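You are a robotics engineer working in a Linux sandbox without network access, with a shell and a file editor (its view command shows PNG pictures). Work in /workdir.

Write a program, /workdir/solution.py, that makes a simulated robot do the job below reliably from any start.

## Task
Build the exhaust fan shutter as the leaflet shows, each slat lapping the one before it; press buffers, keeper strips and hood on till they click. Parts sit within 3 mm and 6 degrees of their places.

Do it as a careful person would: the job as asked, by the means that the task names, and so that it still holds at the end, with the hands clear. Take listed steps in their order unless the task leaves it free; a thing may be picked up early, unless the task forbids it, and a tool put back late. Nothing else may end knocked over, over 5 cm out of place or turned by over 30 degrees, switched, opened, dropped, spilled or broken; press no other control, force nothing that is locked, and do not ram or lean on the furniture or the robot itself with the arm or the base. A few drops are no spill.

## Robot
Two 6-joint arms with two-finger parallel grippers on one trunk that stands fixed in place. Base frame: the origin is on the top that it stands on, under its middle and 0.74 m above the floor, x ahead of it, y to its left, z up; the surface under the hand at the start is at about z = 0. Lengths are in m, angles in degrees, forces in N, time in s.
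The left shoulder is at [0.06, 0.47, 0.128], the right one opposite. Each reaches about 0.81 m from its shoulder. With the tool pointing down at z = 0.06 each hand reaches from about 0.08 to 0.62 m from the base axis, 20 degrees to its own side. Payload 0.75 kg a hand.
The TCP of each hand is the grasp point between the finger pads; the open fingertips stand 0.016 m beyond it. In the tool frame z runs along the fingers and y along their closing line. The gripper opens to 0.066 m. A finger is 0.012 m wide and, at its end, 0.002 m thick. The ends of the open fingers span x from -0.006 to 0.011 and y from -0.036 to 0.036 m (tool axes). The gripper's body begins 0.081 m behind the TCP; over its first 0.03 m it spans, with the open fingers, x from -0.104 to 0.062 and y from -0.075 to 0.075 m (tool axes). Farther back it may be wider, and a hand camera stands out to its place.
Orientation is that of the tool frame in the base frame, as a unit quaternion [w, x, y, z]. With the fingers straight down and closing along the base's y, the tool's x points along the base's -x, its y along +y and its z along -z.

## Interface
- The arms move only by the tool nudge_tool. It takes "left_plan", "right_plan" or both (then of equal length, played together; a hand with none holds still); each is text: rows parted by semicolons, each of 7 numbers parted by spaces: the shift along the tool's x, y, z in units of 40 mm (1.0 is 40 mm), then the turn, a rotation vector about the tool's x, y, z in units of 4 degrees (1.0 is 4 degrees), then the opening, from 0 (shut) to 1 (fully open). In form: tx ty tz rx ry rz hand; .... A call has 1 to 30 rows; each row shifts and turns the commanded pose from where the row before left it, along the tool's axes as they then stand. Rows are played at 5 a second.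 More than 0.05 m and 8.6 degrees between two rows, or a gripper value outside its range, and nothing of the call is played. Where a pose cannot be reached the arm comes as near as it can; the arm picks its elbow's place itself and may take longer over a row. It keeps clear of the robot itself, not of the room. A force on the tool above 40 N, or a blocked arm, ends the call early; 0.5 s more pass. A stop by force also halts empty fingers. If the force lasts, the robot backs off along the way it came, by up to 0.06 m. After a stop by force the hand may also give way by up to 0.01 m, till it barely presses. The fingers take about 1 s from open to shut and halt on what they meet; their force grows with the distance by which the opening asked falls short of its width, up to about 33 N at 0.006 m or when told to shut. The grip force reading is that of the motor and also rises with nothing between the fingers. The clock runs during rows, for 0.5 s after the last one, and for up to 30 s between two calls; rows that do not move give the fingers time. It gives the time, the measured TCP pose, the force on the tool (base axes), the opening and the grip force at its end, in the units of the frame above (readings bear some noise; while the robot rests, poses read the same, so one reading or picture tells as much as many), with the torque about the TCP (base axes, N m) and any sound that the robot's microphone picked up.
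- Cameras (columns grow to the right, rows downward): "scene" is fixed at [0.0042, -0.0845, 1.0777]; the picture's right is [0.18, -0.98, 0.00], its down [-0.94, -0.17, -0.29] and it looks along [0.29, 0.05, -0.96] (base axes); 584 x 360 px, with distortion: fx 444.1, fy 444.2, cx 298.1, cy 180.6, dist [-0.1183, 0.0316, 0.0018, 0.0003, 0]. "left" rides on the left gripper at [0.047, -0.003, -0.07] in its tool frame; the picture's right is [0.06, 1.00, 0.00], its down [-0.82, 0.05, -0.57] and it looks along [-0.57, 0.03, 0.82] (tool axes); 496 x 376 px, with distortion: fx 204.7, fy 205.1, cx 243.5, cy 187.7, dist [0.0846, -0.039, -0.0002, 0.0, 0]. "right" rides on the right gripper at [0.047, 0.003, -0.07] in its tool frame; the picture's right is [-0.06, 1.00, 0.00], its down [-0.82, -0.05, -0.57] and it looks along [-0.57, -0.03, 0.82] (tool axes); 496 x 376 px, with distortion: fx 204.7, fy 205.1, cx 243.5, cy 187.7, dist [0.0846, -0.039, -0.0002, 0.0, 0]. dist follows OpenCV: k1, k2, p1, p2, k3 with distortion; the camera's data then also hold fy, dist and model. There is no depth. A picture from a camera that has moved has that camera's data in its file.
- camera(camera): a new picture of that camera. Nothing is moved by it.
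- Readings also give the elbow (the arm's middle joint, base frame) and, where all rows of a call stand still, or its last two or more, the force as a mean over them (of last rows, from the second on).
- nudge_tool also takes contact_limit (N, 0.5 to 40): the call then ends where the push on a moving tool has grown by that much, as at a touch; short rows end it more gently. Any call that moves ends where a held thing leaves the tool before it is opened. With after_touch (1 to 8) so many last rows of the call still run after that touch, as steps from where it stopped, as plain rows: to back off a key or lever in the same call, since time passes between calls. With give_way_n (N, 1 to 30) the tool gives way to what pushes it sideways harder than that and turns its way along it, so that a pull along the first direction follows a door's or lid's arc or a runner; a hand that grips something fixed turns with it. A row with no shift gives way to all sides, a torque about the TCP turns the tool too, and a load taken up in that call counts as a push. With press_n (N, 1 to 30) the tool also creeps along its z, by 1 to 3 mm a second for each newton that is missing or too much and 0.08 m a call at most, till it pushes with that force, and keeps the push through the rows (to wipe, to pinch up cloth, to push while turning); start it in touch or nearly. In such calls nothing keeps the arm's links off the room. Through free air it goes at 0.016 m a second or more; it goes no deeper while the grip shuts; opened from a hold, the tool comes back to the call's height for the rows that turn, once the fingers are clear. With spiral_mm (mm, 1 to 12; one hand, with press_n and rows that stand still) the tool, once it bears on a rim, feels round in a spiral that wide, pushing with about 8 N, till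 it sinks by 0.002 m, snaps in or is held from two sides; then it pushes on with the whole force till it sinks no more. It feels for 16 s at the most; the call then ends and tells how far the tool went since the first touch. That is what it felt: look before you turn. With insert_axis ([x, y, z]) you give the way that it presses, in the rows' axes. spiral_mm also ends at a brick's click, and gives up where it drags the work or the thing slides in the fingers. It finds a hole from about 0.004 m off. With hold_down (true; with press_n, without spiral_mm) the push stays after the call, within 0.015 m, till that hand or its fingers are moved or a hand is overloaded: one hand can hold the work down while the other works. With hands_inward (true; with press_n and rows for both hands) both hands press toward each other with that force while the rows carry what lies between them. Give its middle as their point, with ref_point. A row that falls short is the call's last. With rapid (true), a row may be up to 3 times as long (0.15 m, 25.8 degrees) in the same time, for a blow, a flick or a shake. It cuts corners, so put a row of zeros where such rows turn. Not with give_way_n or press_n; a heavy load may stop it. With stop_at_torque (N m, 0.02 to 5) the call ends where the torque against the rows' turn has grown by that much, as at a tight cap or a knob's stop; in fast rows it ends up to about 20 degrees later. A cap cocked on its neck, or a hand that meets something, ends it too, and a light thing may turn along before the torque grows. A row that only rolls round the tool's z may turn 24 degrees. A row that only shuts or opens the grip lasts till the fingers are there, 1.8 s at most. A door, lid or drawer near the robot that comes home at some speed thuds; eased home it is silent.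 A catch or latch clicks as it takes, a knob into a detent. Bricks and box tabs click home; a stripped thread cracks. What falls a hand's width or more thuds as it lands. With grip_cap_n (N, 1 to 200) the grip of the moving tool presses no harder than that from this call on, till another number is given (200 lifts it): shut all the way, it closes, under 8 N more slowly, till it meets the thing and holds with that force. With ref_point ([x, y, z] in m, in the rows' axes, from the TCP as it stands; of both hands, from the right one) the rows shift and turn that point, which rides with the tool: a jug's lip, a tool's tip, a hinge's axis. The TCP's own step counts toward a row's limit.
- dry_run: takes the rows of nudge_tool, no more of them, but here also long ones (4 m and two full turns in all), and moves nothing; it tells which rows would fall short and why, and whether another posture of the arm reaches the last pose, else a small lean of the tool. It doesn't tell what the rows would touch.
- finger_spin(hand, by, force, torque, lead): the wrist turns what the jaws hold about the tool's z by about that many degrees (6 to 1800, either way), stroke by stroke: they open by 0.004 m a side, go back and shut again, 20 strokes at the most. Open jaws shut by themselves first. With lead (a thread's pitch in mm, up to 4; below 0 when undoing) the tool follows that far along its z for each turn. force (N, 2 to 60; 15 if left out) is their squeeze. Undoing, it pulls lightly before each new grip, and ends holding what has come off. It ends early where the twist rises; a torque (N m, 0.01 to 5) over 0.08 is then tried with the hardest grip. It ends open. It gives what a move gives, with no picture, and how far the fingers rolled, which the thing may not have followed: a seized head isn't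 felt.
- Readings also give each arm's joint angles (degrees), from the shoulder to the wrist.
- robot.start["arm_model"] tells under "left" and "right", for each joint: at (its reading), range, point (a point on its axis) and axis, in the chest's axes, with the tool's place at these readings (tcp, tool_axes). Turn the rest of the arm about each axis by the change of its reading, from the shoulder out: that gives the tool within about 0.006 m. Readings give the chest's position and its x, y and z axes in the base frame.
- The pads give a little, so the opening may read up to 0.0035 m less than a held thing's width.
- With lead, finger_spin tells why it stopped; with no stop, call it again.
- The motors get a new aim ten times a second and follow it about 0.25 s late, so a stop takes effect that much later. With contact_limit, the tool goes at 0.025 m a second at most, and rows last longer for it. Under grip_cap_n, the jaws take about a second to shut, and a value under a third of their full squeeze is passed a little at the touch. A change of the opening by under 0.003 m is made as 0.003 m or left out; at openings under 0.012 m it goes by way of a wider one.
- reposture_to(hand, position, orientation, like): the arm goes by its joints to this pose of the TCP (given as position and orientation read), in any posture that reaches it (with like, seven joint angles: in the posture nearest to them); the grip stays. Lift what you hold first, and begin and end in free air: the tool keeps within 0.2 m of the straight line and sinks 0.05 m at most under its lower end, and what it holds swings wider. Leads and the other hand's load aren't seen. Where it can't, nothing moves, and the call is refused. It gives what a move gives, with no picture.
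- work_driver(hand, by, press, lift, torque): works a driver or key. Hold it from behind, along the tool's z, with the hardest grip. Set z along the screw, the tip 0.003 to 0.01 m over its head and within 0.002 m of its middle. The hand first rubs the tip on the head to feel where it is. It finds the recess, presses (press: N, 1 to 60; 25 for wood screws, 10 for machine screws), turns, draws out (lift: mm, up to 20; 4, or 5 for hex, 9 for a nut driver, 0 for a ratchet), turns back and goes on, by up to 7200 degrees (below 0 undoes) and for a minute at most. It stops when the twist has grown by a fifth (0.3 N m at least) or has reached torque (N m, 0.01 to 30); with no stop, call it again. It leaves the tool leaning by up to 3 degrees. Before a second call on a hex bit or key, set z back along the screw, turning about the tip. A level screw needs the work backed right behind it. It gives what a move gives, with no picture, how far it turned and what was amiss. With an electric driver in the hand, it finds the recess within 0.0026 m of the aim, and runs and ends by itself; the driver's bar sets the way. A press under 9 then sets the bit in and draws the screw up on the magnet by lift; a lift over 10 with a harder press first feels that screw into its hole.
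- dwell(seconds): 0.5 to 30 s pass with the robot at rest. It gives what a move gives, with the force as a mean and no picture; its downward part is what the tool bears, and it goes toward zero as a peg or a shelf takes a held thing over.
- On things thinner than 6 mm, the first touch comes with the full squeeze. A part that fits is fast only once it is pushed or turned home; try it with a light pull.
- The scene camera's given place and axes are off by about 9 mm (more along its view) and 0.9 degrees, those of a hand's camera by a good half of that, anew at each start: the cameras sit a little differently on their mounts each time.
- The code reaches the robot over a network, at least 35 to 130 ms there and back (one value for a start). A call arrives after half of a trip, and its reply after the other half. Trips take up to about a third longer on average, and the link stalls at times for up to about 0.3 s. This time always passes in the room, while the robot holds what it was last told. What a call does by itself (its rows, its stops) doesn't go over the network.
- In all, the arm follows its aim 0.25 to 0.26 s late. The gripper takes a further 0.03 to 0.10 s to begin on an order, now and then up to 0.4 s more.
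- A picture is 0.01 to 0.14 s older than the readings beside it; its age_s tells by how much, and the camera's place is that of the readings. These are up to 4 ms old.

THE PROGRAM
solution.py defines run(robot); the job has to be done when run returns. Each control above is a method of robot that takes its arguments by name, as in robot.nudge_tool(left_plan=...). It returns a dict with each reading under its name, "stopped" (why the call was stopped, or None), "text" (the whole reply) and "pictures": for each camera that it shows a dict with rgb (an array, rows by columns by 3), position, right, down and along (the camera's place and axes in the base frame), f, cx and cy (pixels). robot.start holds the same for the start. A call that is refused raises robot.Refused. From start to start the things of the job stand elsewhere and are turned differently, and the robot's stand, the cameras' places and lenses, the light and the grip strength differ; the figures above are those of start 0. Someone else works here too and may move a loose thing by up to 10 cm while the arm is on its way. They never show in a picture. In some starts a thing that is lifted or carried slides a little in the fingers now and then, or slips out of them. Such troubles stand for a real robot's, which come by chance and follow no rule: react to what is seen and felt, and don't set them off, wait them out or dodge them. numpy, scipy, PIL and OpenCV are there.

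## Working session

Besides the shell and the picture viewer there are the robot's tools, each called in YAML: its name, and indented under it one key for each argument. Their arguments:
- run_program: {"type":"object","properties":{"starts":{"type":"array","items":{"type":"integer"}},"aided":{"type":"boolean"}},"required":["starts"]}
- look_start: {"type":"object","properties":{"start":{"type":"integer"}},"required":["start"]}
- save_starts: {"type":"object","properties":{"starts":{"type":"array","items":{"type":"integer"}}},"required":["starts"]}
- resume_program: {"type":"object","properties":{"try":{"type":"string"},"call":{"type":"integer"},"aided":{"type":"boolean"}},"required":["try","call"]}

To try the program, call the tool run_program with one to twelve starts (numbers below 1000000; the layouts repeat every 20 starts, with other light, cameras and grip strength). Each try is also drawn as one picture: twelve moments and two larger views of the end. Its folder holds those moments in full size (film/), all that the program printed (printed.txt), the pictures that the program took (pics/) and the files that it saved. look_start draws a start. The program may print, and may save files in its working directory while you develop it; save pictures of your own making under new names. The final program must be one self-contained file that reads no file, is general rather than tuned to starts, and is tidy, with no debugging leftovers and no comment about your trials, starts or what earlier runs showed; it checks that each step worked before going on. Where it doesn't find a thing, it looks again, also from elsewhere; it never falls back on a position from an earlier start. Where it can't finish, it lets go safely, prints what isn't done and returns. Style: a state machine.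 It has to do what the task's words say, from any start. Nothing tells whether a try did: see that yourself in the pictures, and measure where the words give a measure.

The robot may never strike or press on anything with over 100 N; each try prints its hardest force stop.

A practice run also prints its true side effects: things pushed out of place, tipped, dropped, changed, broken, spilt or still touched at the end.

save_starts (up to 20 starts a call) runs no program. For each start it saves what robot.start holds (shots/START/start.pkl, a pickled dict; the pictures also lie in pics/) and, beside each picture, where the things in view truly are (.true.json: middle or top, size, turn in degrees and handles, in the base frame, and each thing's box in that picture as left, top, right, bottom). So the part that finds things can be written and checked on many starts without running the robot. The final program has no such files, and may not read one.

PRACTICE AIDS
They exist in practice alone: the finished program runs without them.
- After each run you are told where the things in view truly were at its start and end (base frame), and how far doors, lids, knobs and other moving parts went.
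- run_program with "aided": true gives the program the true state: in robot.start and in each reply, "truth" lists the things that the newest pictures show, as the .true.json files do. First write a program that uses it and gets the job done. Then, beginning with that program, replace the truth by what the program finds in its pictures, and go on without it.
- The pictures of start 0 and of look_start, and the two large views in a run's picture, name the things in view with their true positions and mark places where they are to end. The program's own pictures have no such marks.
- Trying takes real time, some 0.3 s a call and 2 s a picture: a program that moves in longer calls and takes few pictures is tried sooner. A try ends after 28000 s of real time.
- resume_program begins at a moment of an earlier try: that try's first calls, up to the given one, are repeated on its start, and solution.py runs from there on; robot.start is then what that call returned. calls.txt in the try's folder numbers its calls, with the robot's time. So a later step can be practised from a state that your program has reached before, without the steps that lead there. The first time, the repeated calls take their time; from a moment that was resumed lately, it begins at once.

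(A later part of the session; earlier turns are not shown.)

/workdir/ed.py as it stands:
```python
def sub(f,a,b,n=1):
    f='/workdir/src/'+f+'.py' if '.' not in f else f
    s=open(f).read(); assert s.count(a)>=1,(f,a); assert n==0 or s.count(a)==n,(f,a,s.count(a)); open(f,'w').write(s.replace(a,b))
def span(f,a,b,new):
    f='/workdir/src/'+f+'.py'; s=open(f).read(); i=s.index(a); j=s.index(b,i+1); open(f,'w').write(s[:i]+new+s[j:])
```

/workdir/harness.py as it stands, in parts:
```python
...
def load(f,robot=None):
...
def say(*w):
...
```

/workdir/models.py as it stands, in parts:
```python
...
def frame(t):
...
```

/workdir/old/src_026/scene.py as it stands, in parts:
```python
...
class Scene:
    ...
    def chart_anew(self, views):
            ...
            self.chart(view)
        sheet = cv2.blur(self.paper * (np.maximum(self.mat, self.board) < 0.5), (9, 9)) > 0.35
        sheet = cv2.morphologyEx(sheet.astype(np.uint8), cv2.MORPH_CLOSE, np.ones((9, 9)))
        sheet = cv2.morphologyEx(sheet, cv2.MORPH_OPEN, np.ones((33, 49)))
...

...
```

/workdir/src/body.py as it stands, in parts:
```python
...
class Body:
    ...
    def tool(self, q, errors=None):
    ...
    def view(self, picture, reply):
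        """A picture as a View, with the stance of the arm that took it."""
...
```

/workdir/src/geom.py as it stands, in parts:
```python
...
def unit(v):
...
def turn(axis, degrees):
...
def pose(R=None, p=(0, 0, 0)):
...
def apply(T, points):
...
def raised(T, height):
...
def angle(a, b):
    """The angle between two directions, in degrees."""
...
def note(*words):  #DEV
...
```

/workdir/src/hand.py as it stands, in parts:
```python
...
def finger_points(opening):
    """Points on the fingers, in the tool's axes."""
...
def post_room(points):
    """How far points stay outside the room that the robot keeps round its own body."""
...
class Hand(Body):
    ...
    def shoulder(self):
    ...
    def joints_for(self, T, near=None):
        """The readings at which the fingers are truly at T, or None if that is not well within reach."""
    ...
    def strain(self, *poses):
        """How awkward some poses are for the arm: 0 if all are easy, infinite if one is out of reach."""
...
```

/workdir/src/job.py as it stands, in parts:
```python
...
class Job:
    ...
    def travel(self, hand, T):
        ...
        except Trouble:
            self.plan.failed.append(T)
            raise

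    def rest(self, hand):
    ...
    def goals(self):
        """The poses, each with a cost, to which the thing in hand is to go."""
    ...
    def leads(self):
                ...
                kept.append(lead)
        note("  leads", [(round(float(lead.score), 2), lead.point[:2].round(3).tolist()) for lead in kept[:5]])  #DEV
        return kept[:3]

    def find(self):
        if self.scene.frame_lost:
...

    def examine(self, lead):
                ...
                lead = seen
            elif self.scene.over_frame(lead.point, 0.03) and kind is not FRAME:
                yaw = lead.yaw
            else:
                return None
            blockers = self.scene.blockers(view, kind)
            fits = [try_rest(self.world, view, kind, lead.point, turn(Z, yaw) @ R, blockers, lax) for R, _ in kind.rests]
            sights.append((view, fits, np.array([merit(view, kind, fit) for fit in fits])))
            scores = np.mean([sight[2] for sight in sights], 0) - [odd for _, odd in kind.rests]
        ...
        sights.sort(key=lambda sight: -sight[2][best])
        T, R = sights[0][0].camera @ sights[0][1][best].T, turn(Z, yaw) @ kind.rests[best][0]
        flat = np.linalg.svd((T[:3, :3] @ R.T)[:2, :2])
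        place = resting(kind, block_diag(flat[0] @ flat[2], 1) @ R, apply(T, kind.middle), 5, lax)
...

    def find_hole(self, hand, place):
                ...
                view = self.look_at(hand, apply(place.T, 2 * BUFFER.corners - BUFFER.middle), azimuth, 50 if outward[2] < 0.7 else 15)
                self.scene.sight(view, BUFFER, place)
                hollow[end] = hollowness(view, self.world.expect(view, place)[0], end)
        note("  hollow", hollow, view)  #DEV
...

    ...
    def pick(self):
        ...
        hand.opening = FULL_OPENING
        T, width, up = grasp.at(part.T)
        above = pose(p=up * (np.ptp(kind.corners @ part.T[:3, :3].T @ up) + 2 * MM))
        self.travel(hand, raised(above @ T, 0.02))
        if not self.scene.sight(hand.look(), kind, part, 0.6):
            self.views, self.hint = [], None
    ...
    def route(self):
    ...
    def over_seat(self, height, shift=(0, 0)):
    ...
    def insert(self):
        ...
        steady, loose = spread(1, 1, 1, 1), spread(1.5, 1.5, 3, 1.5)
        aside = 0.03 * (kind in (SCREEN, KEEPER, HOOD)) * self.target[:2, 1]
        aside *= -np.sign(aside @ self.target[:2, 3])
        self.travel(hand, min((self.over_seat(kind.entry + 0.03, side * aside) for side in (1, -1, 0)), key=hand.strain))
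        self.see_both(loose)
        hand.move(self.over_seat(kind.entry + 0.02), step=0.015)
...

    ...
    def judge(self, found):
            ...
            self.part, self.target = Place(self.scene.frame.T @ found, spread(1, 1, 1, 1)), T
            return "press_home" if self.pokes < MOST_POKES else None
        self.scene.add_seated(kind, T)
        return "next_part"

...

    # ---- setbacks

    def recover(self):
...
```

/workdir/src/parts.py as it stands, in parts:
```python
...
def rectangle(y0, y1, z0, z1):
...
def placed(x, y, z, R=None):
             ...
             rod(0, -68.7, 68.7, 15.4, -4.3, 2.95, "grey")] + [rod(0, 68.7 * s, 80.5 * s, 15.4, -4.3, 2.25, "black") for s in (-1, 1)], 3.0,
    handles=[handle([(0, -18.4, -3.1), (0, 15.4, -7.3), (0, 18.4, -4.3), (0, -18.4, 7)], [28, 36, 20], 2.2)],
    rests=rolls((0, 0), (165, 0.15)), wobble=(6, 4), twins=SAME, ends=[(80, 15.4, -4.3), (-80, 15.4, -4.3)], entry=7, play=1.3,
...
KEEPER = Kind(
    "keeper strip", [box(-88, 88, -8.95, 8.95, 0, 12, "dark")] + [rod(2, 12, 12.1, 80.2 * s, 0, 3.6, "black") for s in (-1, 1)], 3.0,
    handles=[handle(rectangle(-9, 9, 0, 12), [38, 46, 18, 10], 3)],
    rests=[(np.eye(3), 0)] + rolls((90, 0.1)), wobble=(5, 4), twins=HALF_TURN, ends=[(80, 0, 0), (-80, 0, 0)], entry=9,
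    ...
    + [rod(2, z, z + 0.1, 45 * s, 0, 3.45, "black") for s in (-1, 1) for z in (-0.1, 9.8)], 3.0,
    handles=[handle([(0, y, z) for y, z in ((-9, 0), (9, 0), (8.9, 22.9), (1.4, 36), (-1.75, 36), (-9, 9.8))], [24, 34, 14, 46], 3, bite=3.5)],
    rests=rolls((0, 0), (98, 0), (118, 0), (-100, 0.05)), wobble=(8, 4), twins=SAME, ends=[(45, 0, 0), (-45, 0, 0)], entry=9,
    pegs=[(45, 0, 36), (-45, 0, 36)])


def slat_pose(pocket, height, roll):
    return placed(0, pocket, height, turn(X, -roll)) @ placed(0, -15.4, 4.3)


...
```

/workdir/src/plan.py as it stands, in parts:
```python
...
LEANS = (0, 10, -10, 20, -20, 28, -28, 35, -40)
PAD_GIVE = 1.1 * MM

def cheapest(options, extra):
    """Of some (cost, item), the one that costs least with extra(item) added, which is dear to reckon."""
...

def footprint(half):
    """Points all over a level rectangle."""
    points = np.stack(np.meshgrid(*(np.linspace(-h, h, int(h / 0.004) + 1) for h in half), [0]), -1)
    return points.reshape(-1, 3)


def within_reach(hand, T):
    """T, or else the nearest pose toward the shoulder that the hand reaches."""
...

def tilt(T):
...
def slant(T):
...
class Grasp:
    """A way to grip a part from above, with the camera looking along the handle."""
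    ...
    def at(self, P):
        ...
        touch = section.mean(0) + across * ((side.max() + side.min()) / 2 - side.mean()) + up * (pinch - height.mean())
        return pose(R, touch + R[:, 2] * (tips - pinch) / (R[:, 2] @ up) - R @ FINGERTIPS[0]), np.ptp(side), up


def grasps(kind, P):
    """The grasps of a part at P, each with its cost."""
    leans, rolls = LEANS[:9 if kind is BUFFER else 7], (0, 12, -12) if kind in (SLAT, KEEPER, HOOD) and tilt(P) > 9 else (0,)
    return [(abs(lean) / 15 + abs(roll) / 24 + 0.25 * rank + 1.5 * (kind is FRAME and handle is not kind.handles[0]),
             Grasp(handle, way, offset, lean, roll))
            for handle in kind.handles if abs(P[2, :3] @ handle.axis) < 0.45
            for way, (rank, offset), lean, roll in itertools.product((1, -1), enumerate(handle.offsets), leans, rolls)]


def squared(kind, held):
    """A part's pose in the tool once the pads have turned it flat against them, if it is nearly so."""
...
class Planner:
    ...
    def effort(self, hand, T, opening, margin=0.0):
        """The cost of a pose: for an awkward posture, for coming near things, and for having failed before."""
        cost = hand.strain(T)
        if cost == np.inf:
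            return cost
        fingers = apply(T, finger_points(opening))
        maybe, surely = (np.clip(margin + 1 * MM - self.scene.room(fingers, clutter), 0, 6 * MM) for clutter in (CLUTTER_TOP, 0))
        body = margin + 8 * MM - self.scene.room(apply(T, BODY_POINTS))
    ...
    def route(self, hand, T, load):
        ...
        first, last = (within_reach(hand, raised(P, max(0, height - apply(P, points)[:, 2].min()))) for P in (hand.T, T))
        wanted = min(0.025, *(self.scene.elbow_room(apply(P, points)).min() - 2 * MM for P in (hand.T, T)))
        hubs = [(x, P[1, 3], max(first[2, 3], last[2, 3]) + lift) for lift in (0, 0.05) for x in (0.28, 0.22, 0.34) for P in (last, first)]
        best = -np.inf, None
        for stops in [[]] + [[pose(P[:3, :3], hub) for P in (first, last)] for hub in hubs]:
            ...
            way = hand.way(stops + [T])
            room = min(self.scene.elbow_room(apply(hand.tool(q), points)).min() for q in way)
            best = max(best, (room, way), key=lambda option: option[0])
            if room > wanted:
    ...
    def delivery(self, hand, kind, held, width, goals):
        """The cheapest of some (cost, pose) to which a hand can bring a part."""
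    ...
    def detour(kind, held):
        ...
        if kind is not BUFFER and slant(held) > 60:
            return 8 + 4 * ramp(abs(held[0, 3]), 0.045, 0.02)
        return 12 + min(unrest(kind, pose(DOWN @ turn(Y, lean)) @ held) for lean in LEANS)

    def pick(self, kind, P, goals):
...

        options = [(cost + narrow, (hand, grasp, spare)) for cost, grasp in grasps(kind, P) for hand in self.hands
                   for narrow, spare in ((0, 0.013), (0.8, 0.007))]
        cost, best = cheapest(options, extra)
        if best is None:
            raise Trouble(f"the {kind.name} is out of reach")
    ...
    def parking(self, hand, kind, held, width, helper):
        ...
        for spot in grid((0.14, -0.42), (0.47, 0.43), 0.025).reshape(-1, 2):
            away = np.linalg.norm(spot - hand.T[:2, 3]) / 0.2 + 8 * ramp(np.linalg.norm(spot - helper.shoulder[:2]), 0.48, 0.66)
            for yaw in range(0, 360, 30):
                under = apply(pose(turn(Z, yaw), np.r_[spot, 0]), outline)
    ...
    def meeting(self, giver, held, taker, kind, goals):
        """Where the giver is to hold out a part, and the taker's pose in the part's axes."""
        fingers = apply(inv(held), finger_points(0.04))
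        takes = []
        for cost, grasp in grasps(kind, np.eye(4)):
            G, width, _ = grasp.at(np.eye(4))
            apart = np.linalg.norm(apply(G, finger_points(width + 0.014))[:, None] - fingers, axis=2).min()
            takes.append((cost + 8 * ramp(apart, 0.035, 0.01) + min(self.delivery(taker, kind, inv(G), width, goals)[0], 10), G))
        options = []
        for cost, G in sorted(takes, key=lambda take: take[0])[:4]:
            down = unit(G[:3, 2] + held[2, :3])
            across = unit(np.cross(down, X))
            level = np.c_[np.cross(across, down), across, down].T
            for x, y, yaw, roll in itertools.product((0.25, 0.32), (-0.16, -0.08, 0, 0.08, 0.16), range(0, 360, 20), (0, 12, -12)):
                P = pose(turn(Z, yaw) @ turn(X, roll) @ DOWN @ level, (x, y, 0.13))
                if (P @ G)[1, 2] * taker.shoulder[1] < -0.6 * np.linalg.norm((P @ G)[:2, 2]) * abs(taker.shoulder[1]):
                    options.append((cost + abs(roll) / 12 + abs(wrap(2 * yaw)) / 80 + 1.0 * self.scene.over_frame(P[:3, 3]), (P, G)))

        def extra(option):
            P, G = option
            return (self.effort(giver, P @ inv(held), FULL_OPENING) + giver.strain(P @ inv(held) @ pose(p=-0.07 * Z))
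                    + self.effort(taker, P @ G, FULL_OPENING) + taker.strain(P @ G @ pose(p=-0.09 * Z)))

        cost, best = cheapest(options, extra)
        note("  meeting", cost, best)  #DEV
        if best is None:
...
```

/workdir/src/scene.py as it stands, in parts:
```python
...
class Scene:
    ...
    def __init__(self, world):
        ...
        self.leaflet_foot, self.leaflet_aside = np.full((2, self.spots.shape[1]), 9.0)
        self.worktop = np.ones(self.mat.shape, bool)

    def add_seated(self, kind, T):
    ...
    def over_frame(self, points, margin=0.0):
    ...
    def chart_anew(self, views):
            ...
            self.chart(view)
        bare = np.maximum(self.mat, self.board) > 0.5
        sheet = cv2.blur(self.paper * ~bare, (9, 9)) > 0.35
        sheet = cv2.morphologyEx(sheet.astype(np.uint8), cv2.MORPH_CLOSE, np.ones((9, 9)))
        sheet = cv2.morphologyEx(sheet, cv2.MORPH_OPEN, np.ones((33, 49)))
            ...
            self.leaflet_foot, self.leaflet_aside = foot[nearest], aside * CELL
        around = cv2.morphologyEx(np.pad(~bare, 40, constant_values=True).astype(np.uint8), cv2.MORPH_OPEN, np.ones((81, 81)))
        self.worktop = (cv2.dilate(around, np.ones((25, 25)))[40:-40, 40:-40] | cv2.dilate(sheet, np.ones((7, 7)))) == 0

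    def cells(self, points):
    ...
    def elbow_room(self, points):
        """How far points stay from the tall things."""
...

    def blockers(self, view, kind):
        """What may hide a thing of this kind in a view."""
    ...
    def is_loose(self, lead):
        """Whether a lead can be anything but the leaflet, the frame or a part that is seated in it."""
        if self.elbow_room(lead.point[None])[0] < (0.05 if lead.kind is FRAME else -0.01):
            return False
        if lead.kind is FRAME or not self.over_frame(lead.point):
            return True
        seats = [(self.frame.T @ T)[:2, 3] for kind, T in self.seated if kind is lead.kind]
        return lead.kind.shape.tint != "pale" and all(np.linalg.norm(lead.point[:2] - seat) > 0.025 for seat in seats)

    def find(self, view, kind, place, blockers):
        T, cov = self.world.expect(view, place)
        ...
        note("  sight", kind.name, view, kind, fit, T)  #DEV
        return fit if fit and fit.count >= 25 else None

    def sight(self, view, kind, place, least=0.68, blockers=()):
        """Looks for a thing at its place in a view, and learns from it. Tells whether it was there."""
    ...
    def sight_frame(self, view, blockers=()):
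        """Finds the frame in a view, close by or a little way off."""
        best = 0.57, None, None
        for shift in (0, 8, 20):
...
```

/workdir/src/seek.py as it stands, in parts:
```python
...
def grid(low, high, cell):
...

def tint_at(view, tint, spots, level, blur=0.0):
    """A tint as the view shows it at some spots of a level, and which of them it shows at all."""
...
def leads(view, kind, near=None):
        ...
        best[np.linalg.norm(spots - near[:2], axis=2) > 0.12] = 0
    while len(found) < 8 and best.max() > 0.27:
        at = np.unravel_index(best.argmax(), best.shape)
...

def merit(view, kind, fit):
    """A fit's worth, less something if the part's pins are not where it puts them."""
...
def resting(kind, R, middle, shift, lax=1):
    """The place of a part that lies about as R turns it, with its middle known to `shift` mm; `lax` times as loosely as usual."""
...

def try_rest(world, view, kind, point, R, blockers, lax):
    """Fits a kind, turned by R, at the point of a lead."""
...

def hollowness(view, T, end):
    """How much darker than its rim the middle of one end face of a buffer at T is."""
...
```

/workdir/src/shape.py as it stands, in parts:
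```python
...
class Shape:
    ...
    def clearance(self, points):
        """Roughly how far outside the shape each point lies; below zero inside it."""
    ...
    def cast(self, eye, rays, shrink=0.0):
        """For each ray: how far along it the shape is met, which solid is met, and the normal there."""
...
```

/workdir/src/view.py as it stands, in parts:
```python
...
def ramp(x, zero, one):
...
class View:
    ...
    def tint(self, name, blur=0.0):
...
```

View /workdir/v/m.png

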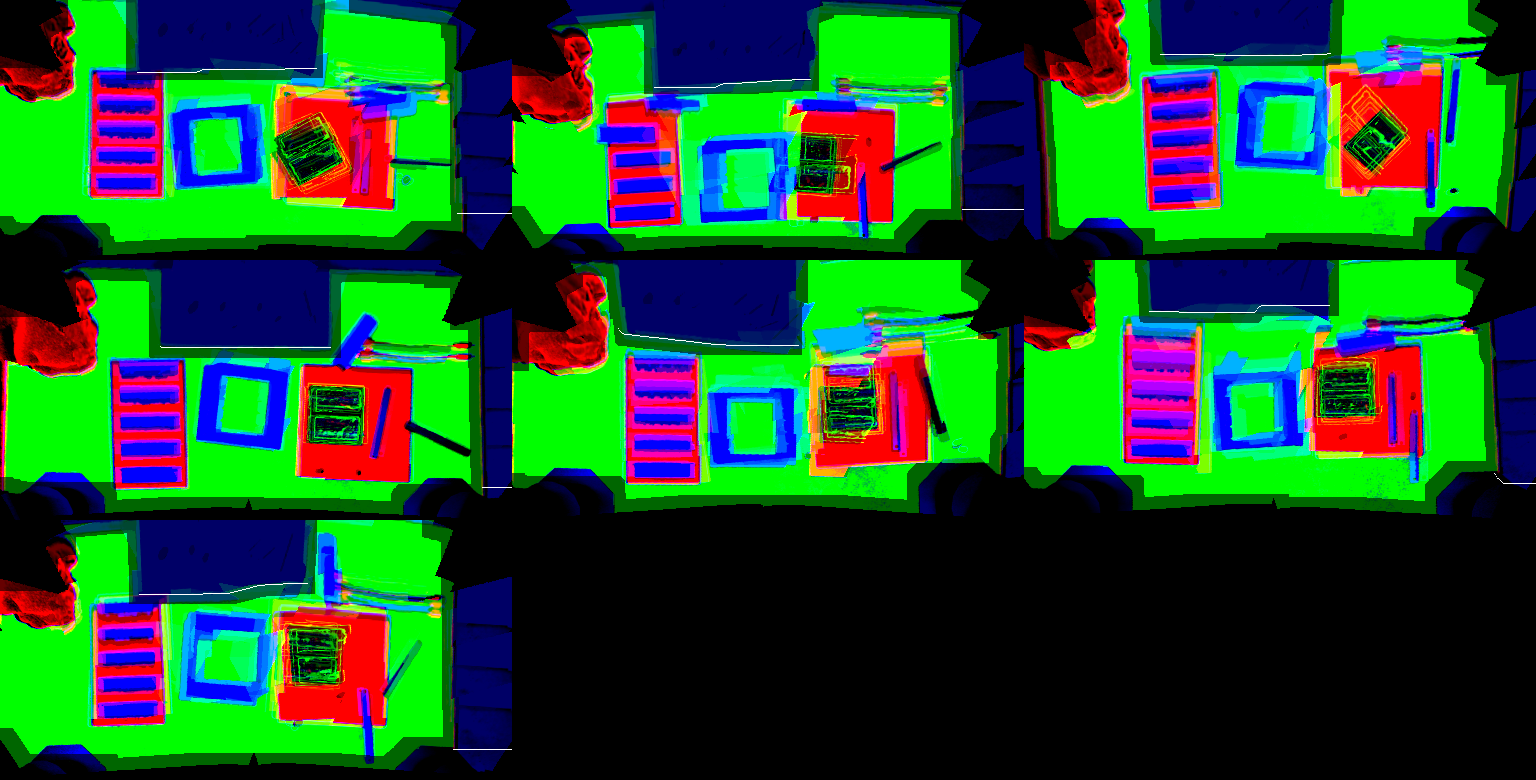

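```bash
cd /workdir; cat > p4.py <<'E'
from ed import *
sub('scene','''        around = cv2.morphologyEx(np.pad(~bare, 40, constant_values=True).astype(np.uint8), cv2.MORPH_OPEN, np.ones((81, 81)))
        self.worktop = (cv2.dilate(around, np.ones((25, 25)))[40:-40, 40:-40] | cv2.dilate(sheet, np.ones((7, 7)))) == 0
''','')
sub('scene','''        self.worktop = np.ones(self.mat.shape, bool)
''','')
sub('scene','''        bare = np.maximum(self.mat, self.board) > 0.5
        sheet = cv2.blur(self.paper * ~bare, (9, 9)) > 0.35
''','''        sheet = cv2.blur(self.paper * (np.maximum(self.mat, self.board) < 0.5), (9, 9)) > 0.35
''')
span('seek','''    while len(found) < 8''','''def merit''','''    for _ in range(14):
        at = np.unravel_index(best.argmax(), best.shape)
        lead = SimpleNamespace(kind=kind, score=best[at], point=np.r_[spots[at], level], yaw=yaws[scores[:, at[0], at[1]].argmax()])
        local = (spots - spots[at]) @ turn(Z, lead.yaw)[:2, :2]
        best[np.all(np.abs(local) < kind.size[:2] * (0.75, 0.5) + 0.006, 2)] = 0
        if kind in STRIPS:
            # The edge of a wide thing answers to the filter too, but has the tint on one side.
            sides = [np.all(np.abs(local - (0, side * 0.035)) < (0.06, 0.012), 2) for side in (-1, 1)]
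            lead.score -= 0.5 * np.ptp([tint[side].sum() / max(side.sum(), 1) for side in sides])
        found += [lead] * bool(lead.score > 0.27)
    return found


''')
sub('parts','''def slat_pose(''','''STRIPS = (SLAT, KEEPER, HOOD)


def slat_pose(''')
sub('parts','''pegs=[(45, 0, 36), (-45, 0, 36)])


STRIPS''','''pegs=[(45, 0, 36), (-45, 0, 36)])
STRIPS''')
span('scene','''        if self.elbow_room(lead.point[None])''','''    def find(''','''        if self.elbow_room(lead.point[None])[0] < (0.05 if lead.kind is FRAME else -0.01):
            return False
        if lead.kind is FRAME or not self.over_frame(lead.point):
            return True
        seats = [apply(inv(self.frame.T @ T), lead.point)[:2] for kind, T in self.seated if kind is lead.kind]
        return lead.kind.shape.tint != "pale" and not any(np.all(np.abs(off) < lead.kind.size[:2] / 2 + 0.012) for off in seats)

''')
E
python p4.py; cat > t22.py <<'E'
from harness import *
import glob,time
note.out=lambda *w:None
for s in (0,4,10,12,14,17,18):
    f=sorted(glob.glob(f'runs/026_start{s}/ck/*_pick.pkl'))[1]
    job,_=load(f); sc=job.scene; sc.chart_anew(job.views); job.visited=[]
    for kind in (SLAT,KEEPER,HOOD):
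        job.kind=kind; t=time.time(); note.out=lambda *w:print(s,kind.name,' '.join('%.2f(%.2f %.2f)'%(a,*b) for a,b in w[1]),round(time.time()-t,1)); job.leads()
E
sed -i 's/for lead in kept\[:5\]/for lead in kept[:7]/' src/job.py; python t22.py
```

```text
0 slat 0.92(0.31 0.31) 0.90(0.38 0.31) 0.89(0.44 0.31) 0.85(0.25 0.31) 0.75(0.48 -0.31) 0.61(0.50 0.31) 0.53(0.55 0.22) 1.9
0 keeper strip 0.85(0.33 -0.27) 0.81(0.33 -0.41) 0.59(0.46 0.31) 0.56(0.39 0.31) 0.53(0.31 -0.27) 0.46(0.52 0.32) 0.35(0.53 0.24) 2.0
0 hood 0.80(0.31 0.31) 0.80(0.44 0.31) 0.78(0.37 0.31) 0.73(0.24 0.31) 0.65(0.31 -0.27) 0.56(0.50 0.31) 0.55(0.53 0.21) 1.8
4 slat 0.90(0.25 0.31) 0.89(0.31 0.31) 0.83(0.37 0.35) 0.82(0.18 0.32) 0.72(0.44 0.24) 0.69(0.43 -0.19) 0.52(0.13 0.43) 1.9
4 keeper strip 0.88(0.31 -0.39) 0.83(0.20 -0.27) 0.53(0.43 -0.19) 0.48(0.67 -0.27) 0.46(0.69 0.41) 0.45(0.68 -0.24) 0.44(0.40 0.36) 1.9
4 hood 0.80(0.42 -0.19) 0.75(0.25 0.31) 0.69(0.18 0.31) 0.68(0.18 -0.27) 0.62(0.31 0.31) 0.55(0.37 0.35) 0.51(0.13 0.43) 1.8
10 slat 0.88(0.27 0.27) 0.88(0.34 0.27) 0.88(0.40 0.27) 0.86(0.47 0.27) 0.83(0.21 0.26) 0.76(0.47 -0.27) 0.68(0.05 -0.39) 1.9
10 keeper strip 0.84(0.39 -0.42) 0.74(0.24 -0.37) 0.55(0.35 0.64) 0.45(0.48 0.28) 0.41(0.43 0.64) 0.41(0.17 -0.38) 0.41(0.21 0.64) 1.9
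10 hood 0.74(0.47 -0.27) 0.73(0.34 0.27) 0.72(0.40 0.27) 0.72(0.27 0.26) 0.71(0.52 0.24) 0.71(0.21 0.26) 0.70(0.46 0.27) 1.8
12 slat 0.88(0.36 0.26) 0.88(0.29 0.26) 0.87(0.23 0.26) 0.84(0.50 -0.25) 0.81(0.42 0.27) 0.80(0.16 0.26) 0.51(0.12 0.42) 1.9
12 keeper strip 0.85(0.26 -0.45) 0.82(0.30 -0.32) 0.59(0.68 0.30) 0.57(0.70 -0.38) 0.53(0.70 0.35) 0.50(0.68 -0.30) 0.36(0.22 0.64) 2.0
12 hood 0.73(0.35 0.26) 0.72(0.29 0.26) 0.71(0.42 0.27) 0.71(0.22 0.26) 0.66(0.16 0.25) 0.61(0.29 -0.31) 0.59(0.49 -0.25) 1.8
14 slat 0.89(0.36 0.26) 0.85(0.23 0.25) 0.84(0.43 0.26) 0.84(0.30 0.26) 0.80(0.16 0.25) 0.74(0.44 -0.23) 0.60(0.43 0.23) 1.9
14 keeper strip 0.85(0.28 -0.32) 0.78(0.31 -0.39) 0.65(0.70 -0.22) 0.63(0.70 -0.43) 0.58(0.45 -0.23) 0.43(0.70 -0.15) 0.37(0.34 0.64) 1.9
14 hood 0.85(0.42 -0.22) 0.73(0.42 0.26) 0.73(0.36 0.26) 0.73(0.23 0.25) 0.71(0.29 0.26) 0.69(0.17 0.25) 0.66(0.26 -0.32) 1.8
17 slat 0.91(0.33 0.30) 0.90(0.27 0.30) 0.88(0.40 0.30) 0.88(0.47 0.30) 0.84(0.20 0.30) 0.71(0.50 -0.20) 0.55(0.47 0.27) 1.9
17 keeper strip 0.83(0.34 -0.27) 0.72(0.23 -0.32) 0.47(0.47 0.30) 0.45(0.41 0.30) 0.35(0.10 0.38) 0.30(0.54 -0.01) 0.29(0.53 0.23) 2.0
17 hood 0.77(0.27 0.30) 0.77(0.40 0.30) 0.75(0.33 0.30) 0.74(0.46 0.30) 0.70(0.21 0.30) 0.66(0.31 -0.27) 0.61(0.52 0.25) 1.8
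18 slat 0.89(0.31 0.31) 0.88(0.37 0.31) 0.86(0.44 0.31) 0.85(0.24 0.31) 0.83(0.57 -0.19) 0.63(0.50 0.31) 0.54(0.55 -0.19) 2.0
18 keeper strip 0.83(0.35 -0.38) 0.75(0.20 -0.29) 0.52(0.45 0.31) 0.50(0.52 0.30) 0.45(0.38 0.31) 0.31(0.28 -0.33) 2.0
18 hood 0.78(0.30 0.31) 0.78(0.37 0.31) 0.76(0.18 -0.29) 0.73(0.43 0.31) 0.71(0.24 0.31) 0.61(0.57 -0.19) 0.56(0.49 0.31) 1.9
```

```bash
cd /workdir; cat > p4.py <<'E'
from ed import *
# ---- parts
sub('parts','[28, 36, 20], 2.2)','[28, 36, 20, 58], 2.2)')
sub('parts','[38, 46, 18, 10], 3)','[38, 46, 18, 10, 70], 3)')
sub('parts','[24, 34, 14, 46], 3,','[24, 34, 14, 46, 60], 3,')
sub('parts','''+ [rod(2, 12, 12.1, 80.2 * s, 0, 3.6, "black") for s in (-1, 1)], 3.0,''','''
    + [rod(2, z, z + 0.1, 80.2 * s, 0, 3.6, "black") for s in (-1, 1) for z in (-0.1, 12)], 3.0,''')
sub('parts','''0, 12, "dark")] \n''','''0, 12, "dark")]\n''')
# ---- seek
span('seek','def try_rest(','def hollowness','''def try_rest(world, view, kind, R, middle, blockers, lax):
    """Fits a kind that lies about as R turns it. How far its middle is from the camera is known the least."""
    camera = view.camera
    T, cov = world.expect(view, resting(kind, R, middle, 1, lax))
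    ray = apply(inv(camera), middle) / (camera[2, 3] - middle[2])
    sideways = 1.5 * MM if kind is BUFFER else 4 * MM
    cov = block_diag(lax * sideways ** 2 * np.eye(3) + (lax * 9 * MM) ** 2 * np.outer(ray, ray), cov[3:, 3:])
    fit = view.fit(kind.shape, T, cov, blockers)
    if fit:
        fit.rest = R
    return fit


''')
sub('seek','''def tint_at(''','''def footprint(half):
    """Points all over a level rectangle."""
    points = np.stack(np.meshgrid(*(np.linspace(-h, h, int(h / 0.004) + 1) for h in half), [0]), -1)
    return points.reshape(-1, 3)


def tint_at(''')
span('plan','def footprint(','def within_reach','')
# ---- scene
sub('scene','''    def blockers(self, view, kind):''','''    def near_frame(self, kind, point):
        """Whether a part with its middle at a point may lie on the frame."""
        return kind is not FRAME and self.over_frame(point, kind.size[0] / 2 + 0.005)

    def support(self, kind, yaw, spot):
        """How a part comes to lie on the frame and the ground round it: how it is tipped, and how high the foot of its middle is."""
        under = footprint(kind.size[:2] / 2 - 3 * MM)
        local = apply(inv(self.frame.T), spot * (1, 1, 0) + under @ turn(Z, yaw).T)
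        heights = np.maximum(5 * (1 - self.assembly.cast(5 * Z, local - 5 * Z)[0]), 3 * MM)
        slopes = grid((-0.4, -0.4), (0.41, 0.41), 0.025).reshape(-1, 2) * (kind.size[:2] > 0.1)
        levels = (heights - slopes @ under[:, :2].T).max(1)
        best = np.argmin(levels + 0.01 * np.linalg.norm(slopes, axis=1))
        return rot(turn(Z, yaw) @ (slopes[best, 1], -slopes[best, 0], 0)), levels[best]

    def lies(self, view, lead, R):
        """The ways in which the part of a lead can lie, turned by R: on the ground, or on the frame. Each is a turn and a middle."""
        kind, eye = lead.kind, view.camera[:3, 3]

        def middle(foot):
            return eye + (lead.point - eye) * (eye[2] - foot - np.ptp(kind.shape.corners @ R[2]) / 2) / (eye[2] - lead.point[2])

        ways = [(R, middle(0 if kind is FRAME else 0.007))]
        if self.near_frame(kind, lead.point):
            foot = self.support(kind, lead.yaw, middle(0.025))[1]
            tip, foot = self.support(kind, lead.yaw, middle(foot))
            ways += [(tip @ R, middle(foot))] * bool(foot > 0.012)
        return ways

    def has_room(self, kind, T):
        """Whether a loose part can be at T: not sunk into the table or the frame, and not where another one is seated."""
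        if kind is FRAME:
            return True
        core = apply(inv(self.frame.T) @ T, kind.middle + np.linspace(-0.4, 0.4, 9)[:, None] * kind.size * X)
        taken = any(np.linalg.norm(apply(at, part.middle) - core[4]) < 0.007 for part, at in self.seated)
        return not taken and core[4, 2] > -4 * MM and np.mean(self.assembly.clearance(core) < -2.5 * MM) < 0.3

    def blockers(self, view, kind):''')
sub('scene','''        if self.elbow_room(lead.point[None])[0] < (0.05 if lead.kind is FRAME else -0.01):
            return False
''','''        if np.any(lead.point[:2] < TABLE[0] + 0.045) or np.any(lead.point[:2] > TABLE[1] - 0.045) or post_room(lead.point[None])[0] < 0:
            return False
        if self.elbow_room(lead.point[None])[0] < (0.05 if lead.kind is FRAME else -0.01):
            return False
''')
sub('scene','return fit if fit and fit.count >= 25 else None','return fit if fit and fit.count >= 15 else None')
sub('scene','''        """Finds the frame in a view, close by or a little way off."""
''','''        """Finds the frame in a view, close by or a little way off. A view in which it is hidden says nothing against it."""
        if len(view.edges(FRAME.shape, self.world.expect(view, self.frame)[0], self.riders + list(blockers), FRAME.shape.spacing)[0]) < 20:
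            return True
''')
# ---- plan
sub('plan','''np.ptp(side), up

''','''np.ptp(side), up

    def twist(self, P):
        """By how many degrees the line between the places that the pads meet is off their closing line."""
        T, width, up = self.at(P)
        side, height = np.array([T[:3, 1], up]) @ apply(P, self.handle.section).T
        one, other = height[side > side.max() - 2.5 * MM], height[side < side.min() + 2.5 * MM]
        return np.degrees(max(one.min() - other.max(), other.min() - one.max(), 0) / width)

''')
span('plan','''    leans, rolls = LEANS''','def squared','''    leans, rolls = LEANS[:9 if kind is BUFFER else 7], ROLLS[:5 if kind in STRIPS and tilt(P) > 9 else 1]
    return [(abs(lean) / 15 + abs(roll) / 24 + 0.25 * rank + 1.5 * (offset > 0.05 or kind is FRAME and handle is not kind.handles[0]),
             Grasp(handle, way, offset, lean, roll))
            for handle in kind.handles if abs(P[2, :3] @ handle.axis) < 0.55
            for way, (rank, offset), lean, roll in itertools.product((1, -1), enumerate(handle.offsets), leans, rolls)]


''')
sub('plan','PAD_GIVE =','ROLLS = (0, 12, -12, 22, -22)\nPAD_GIVE =')
sub('plan','''        cost = hand.strain(T)
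        if cost == np.inf:
            return cost
        fingers = apply(T, finger_points(opening))
''','''        cost, fingers = hand.strain(T), apply(T, finger_points(opening))
        if cost == np.inf or self.scene.elbow_room(np.vstack([fingers, apply(T, BODY_POINTS)])).min() < -5 * MM:
            return np.inf
''')
sub('plan','''        options = [(cost + narrow, (hand, grasp, spare)) for cost, grasp in grasps(kind, P) for hand in self.hands
                   for narrow, spare in ((0, 0.013), (0.8, 0.007))]
''','''        options = [(cost + max(0, grasp.twist(P) - 7) / 3, grasp) for cost, grasp in grasps(kind, P)]
        options = [(cost + narrow, (hand, grasp, spare)) for cost, grasp in options for hand in self.hands
                   for narrow, spare in ((0, 0.013), (0.8, 0.007))]
''')
sub('plan','''            return 8 + 4 * ramp(abs(held[0, 3]), 0.045, 0.02)
''','''            return 8 + 4 * ramp(abs(held[0, 3]), 0.045, 0.02) + max(0, slant(held) - 145) / 5
''')
sub('plan','''            away = np.linalg.norm(spot - hand.T[:2, 3]) / 0.2 + 8 * ramp(np.linalg.norm(spot - helper.shoulder[:2]), 0.48, 0.66)
''','''            reach = np.linalg.norm(spot - helper.shoulder[:2])
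            away = np.linalg.norm(spot - hand.T[:2, 3]) / 0.2 + 8 * ramp(reach, 0.48, 0.66) + 8 * ramp(reach, 0.3, 0.2) + 4 * ramp(spot[0], 0.22, 0.14)
''')
span('plan','''        wanted = min(0.025''','''        hubs =''','''        wanted = min(0.025, *(self.scene.elbow_room(apply(P, points)).min() - 2 * MM for P in (hand.T, T)))
        floor = min(height, *(apply(P, points)[:, 2].min() for P in (hand.T, T))) - 0.035
''')
sub('plan','''            room = min(self.scene.elbow_room(apply(hand.tool(q), points)).min() for q in way)
''','''            swept = np.vstack([apply(hand.tool(q), points) for q in way])
            room = min(self.scene.elbow_room(swept).min(), swept[:, 2].min() - floor)
''')
span('plan','''        """Where the giver is to hold out''','''        cost, best = cheapest(options, extra)
        note("  meeting"''','''        """Where the giver is to hold out a part, and the taker's pose in the part's axes."""
        fingers = apply(inv(held), finger_points(0.04))
        takes = []
        for cost, grasp in grasps(kind, np.eye(4)):
            G, width, _ = grasp.at(np.eye(4))
            apart = np.linalg.norm(apply(G, finger_points(width + 0.014))[:, None] - fingers, axis=2).min()
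            cost += 8 * ramp(apart, 0.035, 0.01) + max(0, angle(G[:3, 2], held[2, :3]) - 120) / 5
            takes.append((cost + min(self.delivery(taker, kind, inv(G), width, goals)[0], 10), G))
        options = []
        for cost, G in sorted(takes, key=lambda take: take[0])[:4]:
            # Both hands slant down toward the part, each from its own side.
            down, across = unit(G[:3, 2] + held[2, :3] + 1e-3 * X), unit(G[:3, 2] - held[2, :3]) * -np.sign(taker.shoulder[1])
            level = DOWN @ np.linalg.inv(np.c_[unit(np.cross(across, down)), across, np.cross(unit(np.cross(across, down)), across)])
            for x, y, z, yaw, roll in itertools.product((0.25, 0.32), (-0.16, -0.08, 0, 0.08, 0.16), (0.13, 0.18), range(-40, 41, 20), (0, 12, -12)):
                P = pose(turn(Z, yaw) @ turn(X, roll) @ level, (x, y, z))
                low = ramp(apply(P, kind.corners)[:, 2].min(), 0.09, 0.06)
                options.append((cost + abs(roll) / 12 + abs(yaw) / 40 + 10 * (z - 0.13) + 9 * low + self.scene.over_frame(P[:3, 3]), (P, G)))

        def extra(option):
            P, G = option
            return (self.effort(giver, P @ inv(held), FULL_OPENING) + giver.strain(P @ inv(held) @ pose(p=-0.07 * Z))
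                    + self.effort(taker, P @ G, FULL_OPENING) + taker.strain(P @ G @ pose(p=-0.09 * Z)))

''')
# ---- job
sub('job','return kept[:3]','return kept[:3 + 2 * self.misses]')
sub('job','''            elif self.scene.over_frame(lead.point, 0.03) and kind is not FRAME:
                yaw = lead.yaw
''','''            elif self.scene.near_frame(kind, lead.point):
                yaw = lead.yaw
''')
sub('job','''            fits = [try_rest(self.world, view, kind, lead.point, turn(Z, yaw) @ R, blockers, lax) for R, _ in kind.rests]
''','''            fits = [max((try_rest(self.world, view, kind, *way, blockers, lax) for way in self.scene.lies(view, lead, turn(Z, yaw) @ R)), key=worth)
                    for R, _ in kind.rests]
''')
sub('job','''sights[0][1][best].T, turn(Z, yaw) @ kind.rests[best][0]
''','''sights[0][1][best].T, sights[0][1][best].rest
        if not self.scene.has_room(kind, T):
            return None
''')
sub('job','''                self.scene.sight(view, BUFFER, place)
''','''                if not self.scene.sight(view, BUFFER, place, 0.5):
                    return None
''')
sub('job','''        self.travel(hand, raised(above @ T, 0.02))
''','''        self.plan.failed.append(T)
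        self.travel(hand, raised(above @ T, 0.02))
''')
sub('job','''        T, width, up = grasp.at(part.T)
        self.plan.failed.append(T)
''','''        T, width, up = grasp.at(part.T)
''')
sub('job','''        aside = 0.03 * (kind in (SCREEN, KEEPER, HOOD)) * self.target[:2, 1]
        aside *= -np.sign(aside @ self.target[:2, 3])
        self.travel(hand, min((self.over_seat(kind.entry + 0.03, side * aside) for side in (1, -1, 0)), key=hand.strain))
''','''        aside = {SCREEN: 0.05, KEEPER: 0.03, HOOD: 0.03}.get(kind, 0) * self.target[:2, 1]
        aside *= -np.sign(aside @ self.target[:2, 3])
        self.travel(hand, min((self.over_seat(kind.entry + 0.03, side * aside) for side in (1, -1, 0)), key=hand.strain))
''')
sub('job','''            return "press_home" if self.pokes < MOST_POKES else None
''','''            return "press_home" if self.pokes < MOST_POKES else "turn_over" if kind is KEEPER else None
''')
sub('job','''    # ---- setbacks
''','''    def turn_over(self):
        """A keeper strip looks the same from both faces but clicks only face up: one that will not click is taken as face down."""
        self.part = Place(self.scene.frame.T @ self.target @ placed(0, 0, 12, turn(X, 180)), spread(1, 1, 1, 1))
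        self.released, self.setbacks = False, self.setbacks + 1
        return "pick" if self.setbacks <= MOST_SETBACKS else "give_up"

    # ---- setbacks
''')
E
python p4.py; cat > t23.py <<'E'
from harness import *
import glob,time
def show(job,kind,P):
    job.kind=kind; t=time.time()
    try:
        hand,grasp,spare=job.plan.pick(kind,P,job.goals()); T,w,up=grasp.at(P); held=squared(kind,inv(T)@P)
        if slant(held)>60:
            tk=job.other(hand); note.out=lambda *w:print('   meeting',round(w[1],2))
            M,G=job.plan.meeting(hand,held,tk,kind,job.goals())
            print('   slant',slant(held).round(),'P',M[:3,3],'giver z',(M@inv(held))[:3,2],'q',np.degrees(hand.joints_for(M@inv(held))).round(),'taker z',(M@G)[:3,2],np.degrees(tk.joints_for(M@G)).round(),'G',G[:3,3]*1e3,'slant',slant(G).round(),job.plan.delivery(tk,kind,inv(G),0.018,job.goals())[0])
            hand.q=hand.joints_for(raised(T,0.055)); way=job.plan.route(hand,M@inv(held),apply(held,kind.corners)); print('   way',len(way),np.abs(np.degrees(np.diff(way,axis=0))).max(0).round())
            way=job.plan.route(tk,M@G@pose(p=-0.09*Z),np.zeros((0,3))); print('   way',len(way),np.abs(np.degrees(np.diff(way,axis=0))).max(0).round())
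    except Trouble as e: print('trouble',e)
    note.out=lambda *w:say(*w); print('   cpu',round(time.time()-t,1))
def ld(f):
    job,_=load('runs/'+f); job.scene.leaflet_aside=np.zeros(512)+9; job.scene.chart_anew(job.views) if job.views else None; return job
for f in ['026_start12/ck/0552_pick.pkl','026_start12/ck/0571_pick.pkl','025_start18/ck/0095_pick.pkl','025_start0/ck/0095_pick.pkl','025_start3/ck/0097_pick.pkl','025_start10/ck/0164_pick.pkl','026_start17/ck/0369_pick.pkl','026_start0/ck/0232_pick.pkl','026_start0/ck/0263_pick.pkl']:
    job=ld(f); print(f)
    if job.kind is HOOD and len(job.scene.seated)==0: job.scene.seated=[(HOOD,np.eye(4))]*10
    show(job,job.kind,job.part.T)
job=ld('026_start18/ck/0573_press_home.pkl'); job.turn_over(); print('flip'); show(job,KEEPER,job.part.T)
job=ld('026_start18/ck/0504_next_part.pkl'); job.scene.seated.pop(); job.turn_over(); print('flip'); show(job,KEEPER,job.part.T)
job=ld('026_start17/ck/0353_pick.pkl')
for yaw in (0,60,120,180,270):
    print('slat upside down',yaw); show(job,SLAT,pose(turn(Z,yaw)@turn(X,165),(0.3,0.2,0.012)))
E
python t23.py
```

```text
026_start12/ck/0552_pick.pkl
   pick right 14.4 -1 0.046 -10 0 0.013
   meeting 0.87
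   slant 90.0 P [0.25 0.16 0.13] giver z [ 0.    0.71 -0.71] q [  64.   40.   54.   26.   47. -126.] taker z [ 0.   -0.71 -0.71] [ 44. -18. 139.  54.  39.  -4.] G [30.  0. 19.] slant 0.0 0.6215265365366511
   way 41 [4. 5. 5. 1. 2. 8.]
   way 9 [3. 2. 3. 9. 5. 8.]
   cpu 2.7
026_start12/ck/0571_pick.pkl
   pick right 12.8 1 0.06 10 12 0.013
   meeting 1.29
   slant 90.0 P [ 0.25 -0.16  0.13] giver z [ 0.    0.71 -0.71] q [ 53. -19. 137.  52.  34.  16.] taker z [ 0.   -0.71 -0.71] [  65.   38.   61.   25.   42. -136.] G [-30.   0.  19.] slant 0.0 0.8892469647327038
   way 12 [5. 6. 9. 9. 9. 9.]
   way 26 [2. 3. 4. 2. 2. 9.]
   cpu 4.1
025_start18/ck/0095_pick.pkl
   pick right 14.3 -1 0.06 -28 0 0.013
   meeting 0.09
   slant 90.0 P [0.25 0.16 0.13] giver z [ 0.    0.71 -0.71] q [  62.   37.   57.   30.   46. -127.] taker z [ 0.   -0.71 -0.71] [ 39. -17. 138.  59.  42. -24.] G [20.  0. 19.] slant 0.0 0.08884607271825512
   way 40 [5. 5. 5. 2. 3. 8.]
   way 11 [2. 1. 2. 7. 4. 9.]
   cpu 1.8
025_start0/ck/0095_pick.pkl
   pick right 14.3 1 0.046 0 12 0.013
   meeting 1.19
   slant 90.0 P [ 0.25 -0.16  0.13] giver z [ 0.    0.71 -0.71] q [ 48. -19. 137.  55.  38.  16.] taker z [ 0.   -0.71 -0.71] [  65.   37.   61.   27.   44. -129.] G [-30.   0.  19.] slant 0.0 0.3013044218269055
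   way 18 [ 5.  4.  4.  5.  2. 10.]
   way 25 [2. 3. 4. 2. 2. 9.]
   cpu 2.9
025_start3/ck/0097_pick.pkl
   pick right 11 1 0.046 -20 0 0.013
   meeting 0.56
   slant 110.0 P [ 0.32 -0.16  0.13] giver z [ 0.    0.82 -0.57] q [ 33.  -9. 131.  68.  49.  -7.] taker z [ 0.   -0.82 -0.57] [  58.   39.   65.   49.   36. -128.] G [-20.   0.  19.] slant 0.0 0.5646430510790361
   way 28 [4. 5. 5. 9. 3. 8.]
   way 25 [1. 3. 3. 3. 2. 9.]
   cpu 1.9
025_start10/ck/0164_pick.pkl
   pick right 18.3 -1 0.046 -10 -12 0.013
   meeting 1.31
   slant 113.0 P [0.32 0.16 0.13] giver z [ 0.    0.84 -0.55] q [  58.   48.   49.   40.   39. -147.] taker z [ 0.   -0.84 -0.55] [ 27.  -6. 134.  77.  47. -36.] G [20.  0. 19.] slant 0.0 1.0873713190085659
   way 22 [3. 4. 6. 2. 4. 5.]
   way 12 [5. 2. 3. 8. 3. 9.]
   cpu 2.9
026_start17/ck/0369_pick.pkl
   pick left 9.64 -1 0.028 0 22 0.013
   cpu 2.5
026_start0/ck/0232_pick.pkl
   pick right 17.6 -1 0 20 0 0.013
   meeting 7.18
   slant 110.0 P [ 0.32 -0.16  0.13] giver z [ 0.    0.82 -0.57] q [ 26.  -2. 128.  77.  52.  72.] taker z [ 0.   -0.82 -0.57] [59. 38. 66. 48. 37. 20.] G [-0.69 -3.94 19.42] slant 0.0 0.0
   way 13 [2. 2. 2. 9. 5. 6.]
   way 17 [2. 4. 5. 4. 4. 2.]
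   cpu 1.9
026_start0/ck/0263_pick.pkl
   pick right 20.6 -1 -0.0025 0 0 0.013
   meeting 7.36
   slant 89.0 P [ 0.25 -0.16  0.13] giver z [-0.    0.7  -0.71] q [ 38. -13. 134.  59.  43.  95.] taker z [-0.   -0.7  -0.71] [  68.   34.   66.   25.   41. -115.] G [-0.69  3.94 19.42] slant 0.0 0.0
   way 18 [2. 2. 1. 5. 3. 8.]
   way 23 [3. 3. 4. 2. 2. 9.]
   cpu 2.0
flip
   pick right 12.4 1 0.046 -28 0 0.013
   meeting 3.91
   slant 152.0 P [0.32 0.16 0.18] giver z [-0.    0.88 -0.47] q [ 59.  32.  62.  52.  36. 125.] taker z [-0.   -0.88 -0.47] [  22.   -2.  130.   82.   57. -117.] G [-27.3   0.   17.6] slant 28.0 0.7419561212019611
   way 26 [0. 1. 1. 1. 1. 8.]
   way 22 [3. 2. 2. 4. 2. 9.]
   cpu 3.6
flip
   pick right 12.8 1 0.046 -28 0 0.013
   meeting 4.08
   slant 152.0 P [0.32 0.16 0.18] giver z [-0.    0.88 -0.47] q [ 59.  32.  62.  52.  36. 125.] taker z [-0.   -0.88 -0.47] [  22.   -2.  130.   82.   57. -117.] G [-27.3   0.   17.6] slant 28.0 0.9139902370316533
   way 23 [1. 2. 3. 2. 0. 9.]
   way 22 [3. 2. 2. 4. 2. 9.]
   cpu 4.0
slat upside down 0
   pick left 25 -1 0.036 -28 12 0.013
   meeting 4.12
   slant 152.0 P [ 0.32 -0.16  0.18] giver z [-0.   -0.88 -0.47] q [ 62.  33.  64.  46.  34. 121.] taker z [-0.    0.88 -0.47] [  25.   -2.  129.   80.   56. -119.] G [25.77  0.    8.8 ] slant 28.0 0.6724379011442082
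   way 18 [1. 4. 6. 7. 2. 3.]
   way 22 [3. 1. 2. 4. 2. 9.]
   cpu 2.3
slat upside down 60
   pick left 18.3 -1 0.036 20 22 0.013
   meeting 8.15
   slant 160.0 P [ 0.32 -0.08  0.18] giver z [ 0.   -0.97 -0.26] q [  55.   26.   98.  108.   37. -128.] taker z [ 0.    0.97 -0.26] [ 35.   3. 121.  97.  55.  58.] G [26.31  0.   11.52] slant 10.0 0.993663729041923
   way 33 [1. 1. 1. 3. 2. 8.]
   way 14 [4. 3. 3. 9. 4. 4.]
   cpu 2.3
slat upside down 120
   pick left 23.7 1 0.058 -28 -12 0.013
   meeting 4.86
   slant 152.0 P [ 0.32 -0.08  0.18] giver z [-0.   -0.91 -0.41] q [56. 18. 87. 66. 34. 98.] taker z [-0.    0.91 -0.41] [  37.    5.  122.   91.   49. -120.] G [-19.56   0.     9.58] slant 20.0 0.5807618802643673
   way 18 [0. 4. 5. 7. 3. 8.]
   way 22 [ 2.  2.  1.  5.  3. 10.]
   cpu 2.3
slat upside down 180
   pick left 17 1 0.058 28 -12 0.013
   meeting 4.82
   slant 152.0 P [0.32 0.16 0.18] giver z [-0.   -0.91 -0.41] q [  28.    3.  132.   86.   54. -130.] taker z [-0.    0.91 -0.41] [ 59.  34.  67.  61.  35. 109.] G [-28.93   0.    12.31] slant 20.0 0.6048702599735404
   way 28 [2. 1. 2. 4. 3. 9.]
   way 17 [2. 4. 5. 5. 4. 6.]
   cpu 2.2
slat upside down 270
   pick left 25.3 1 0.058 -28 -22 0.013
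   meeting 4.85
   slant 152.0 P [ 0.32 -0.08  0.18] giver z [ 0.   -0.91 -0.41] q [56. 17. 88. 66. 34. 98.] taker z [ 0.    0.91 -0.41] [  37.    5.  122.   91.   49. -120.] G [-19.56   0.     9.58] slant 20.0 0.5807618802643673
   way 23 [5. 5. 7. 9. 8. 7.]
   way 22 [ 2.  2.  1.  5.  3. 10.]
   cpu 2.5
```

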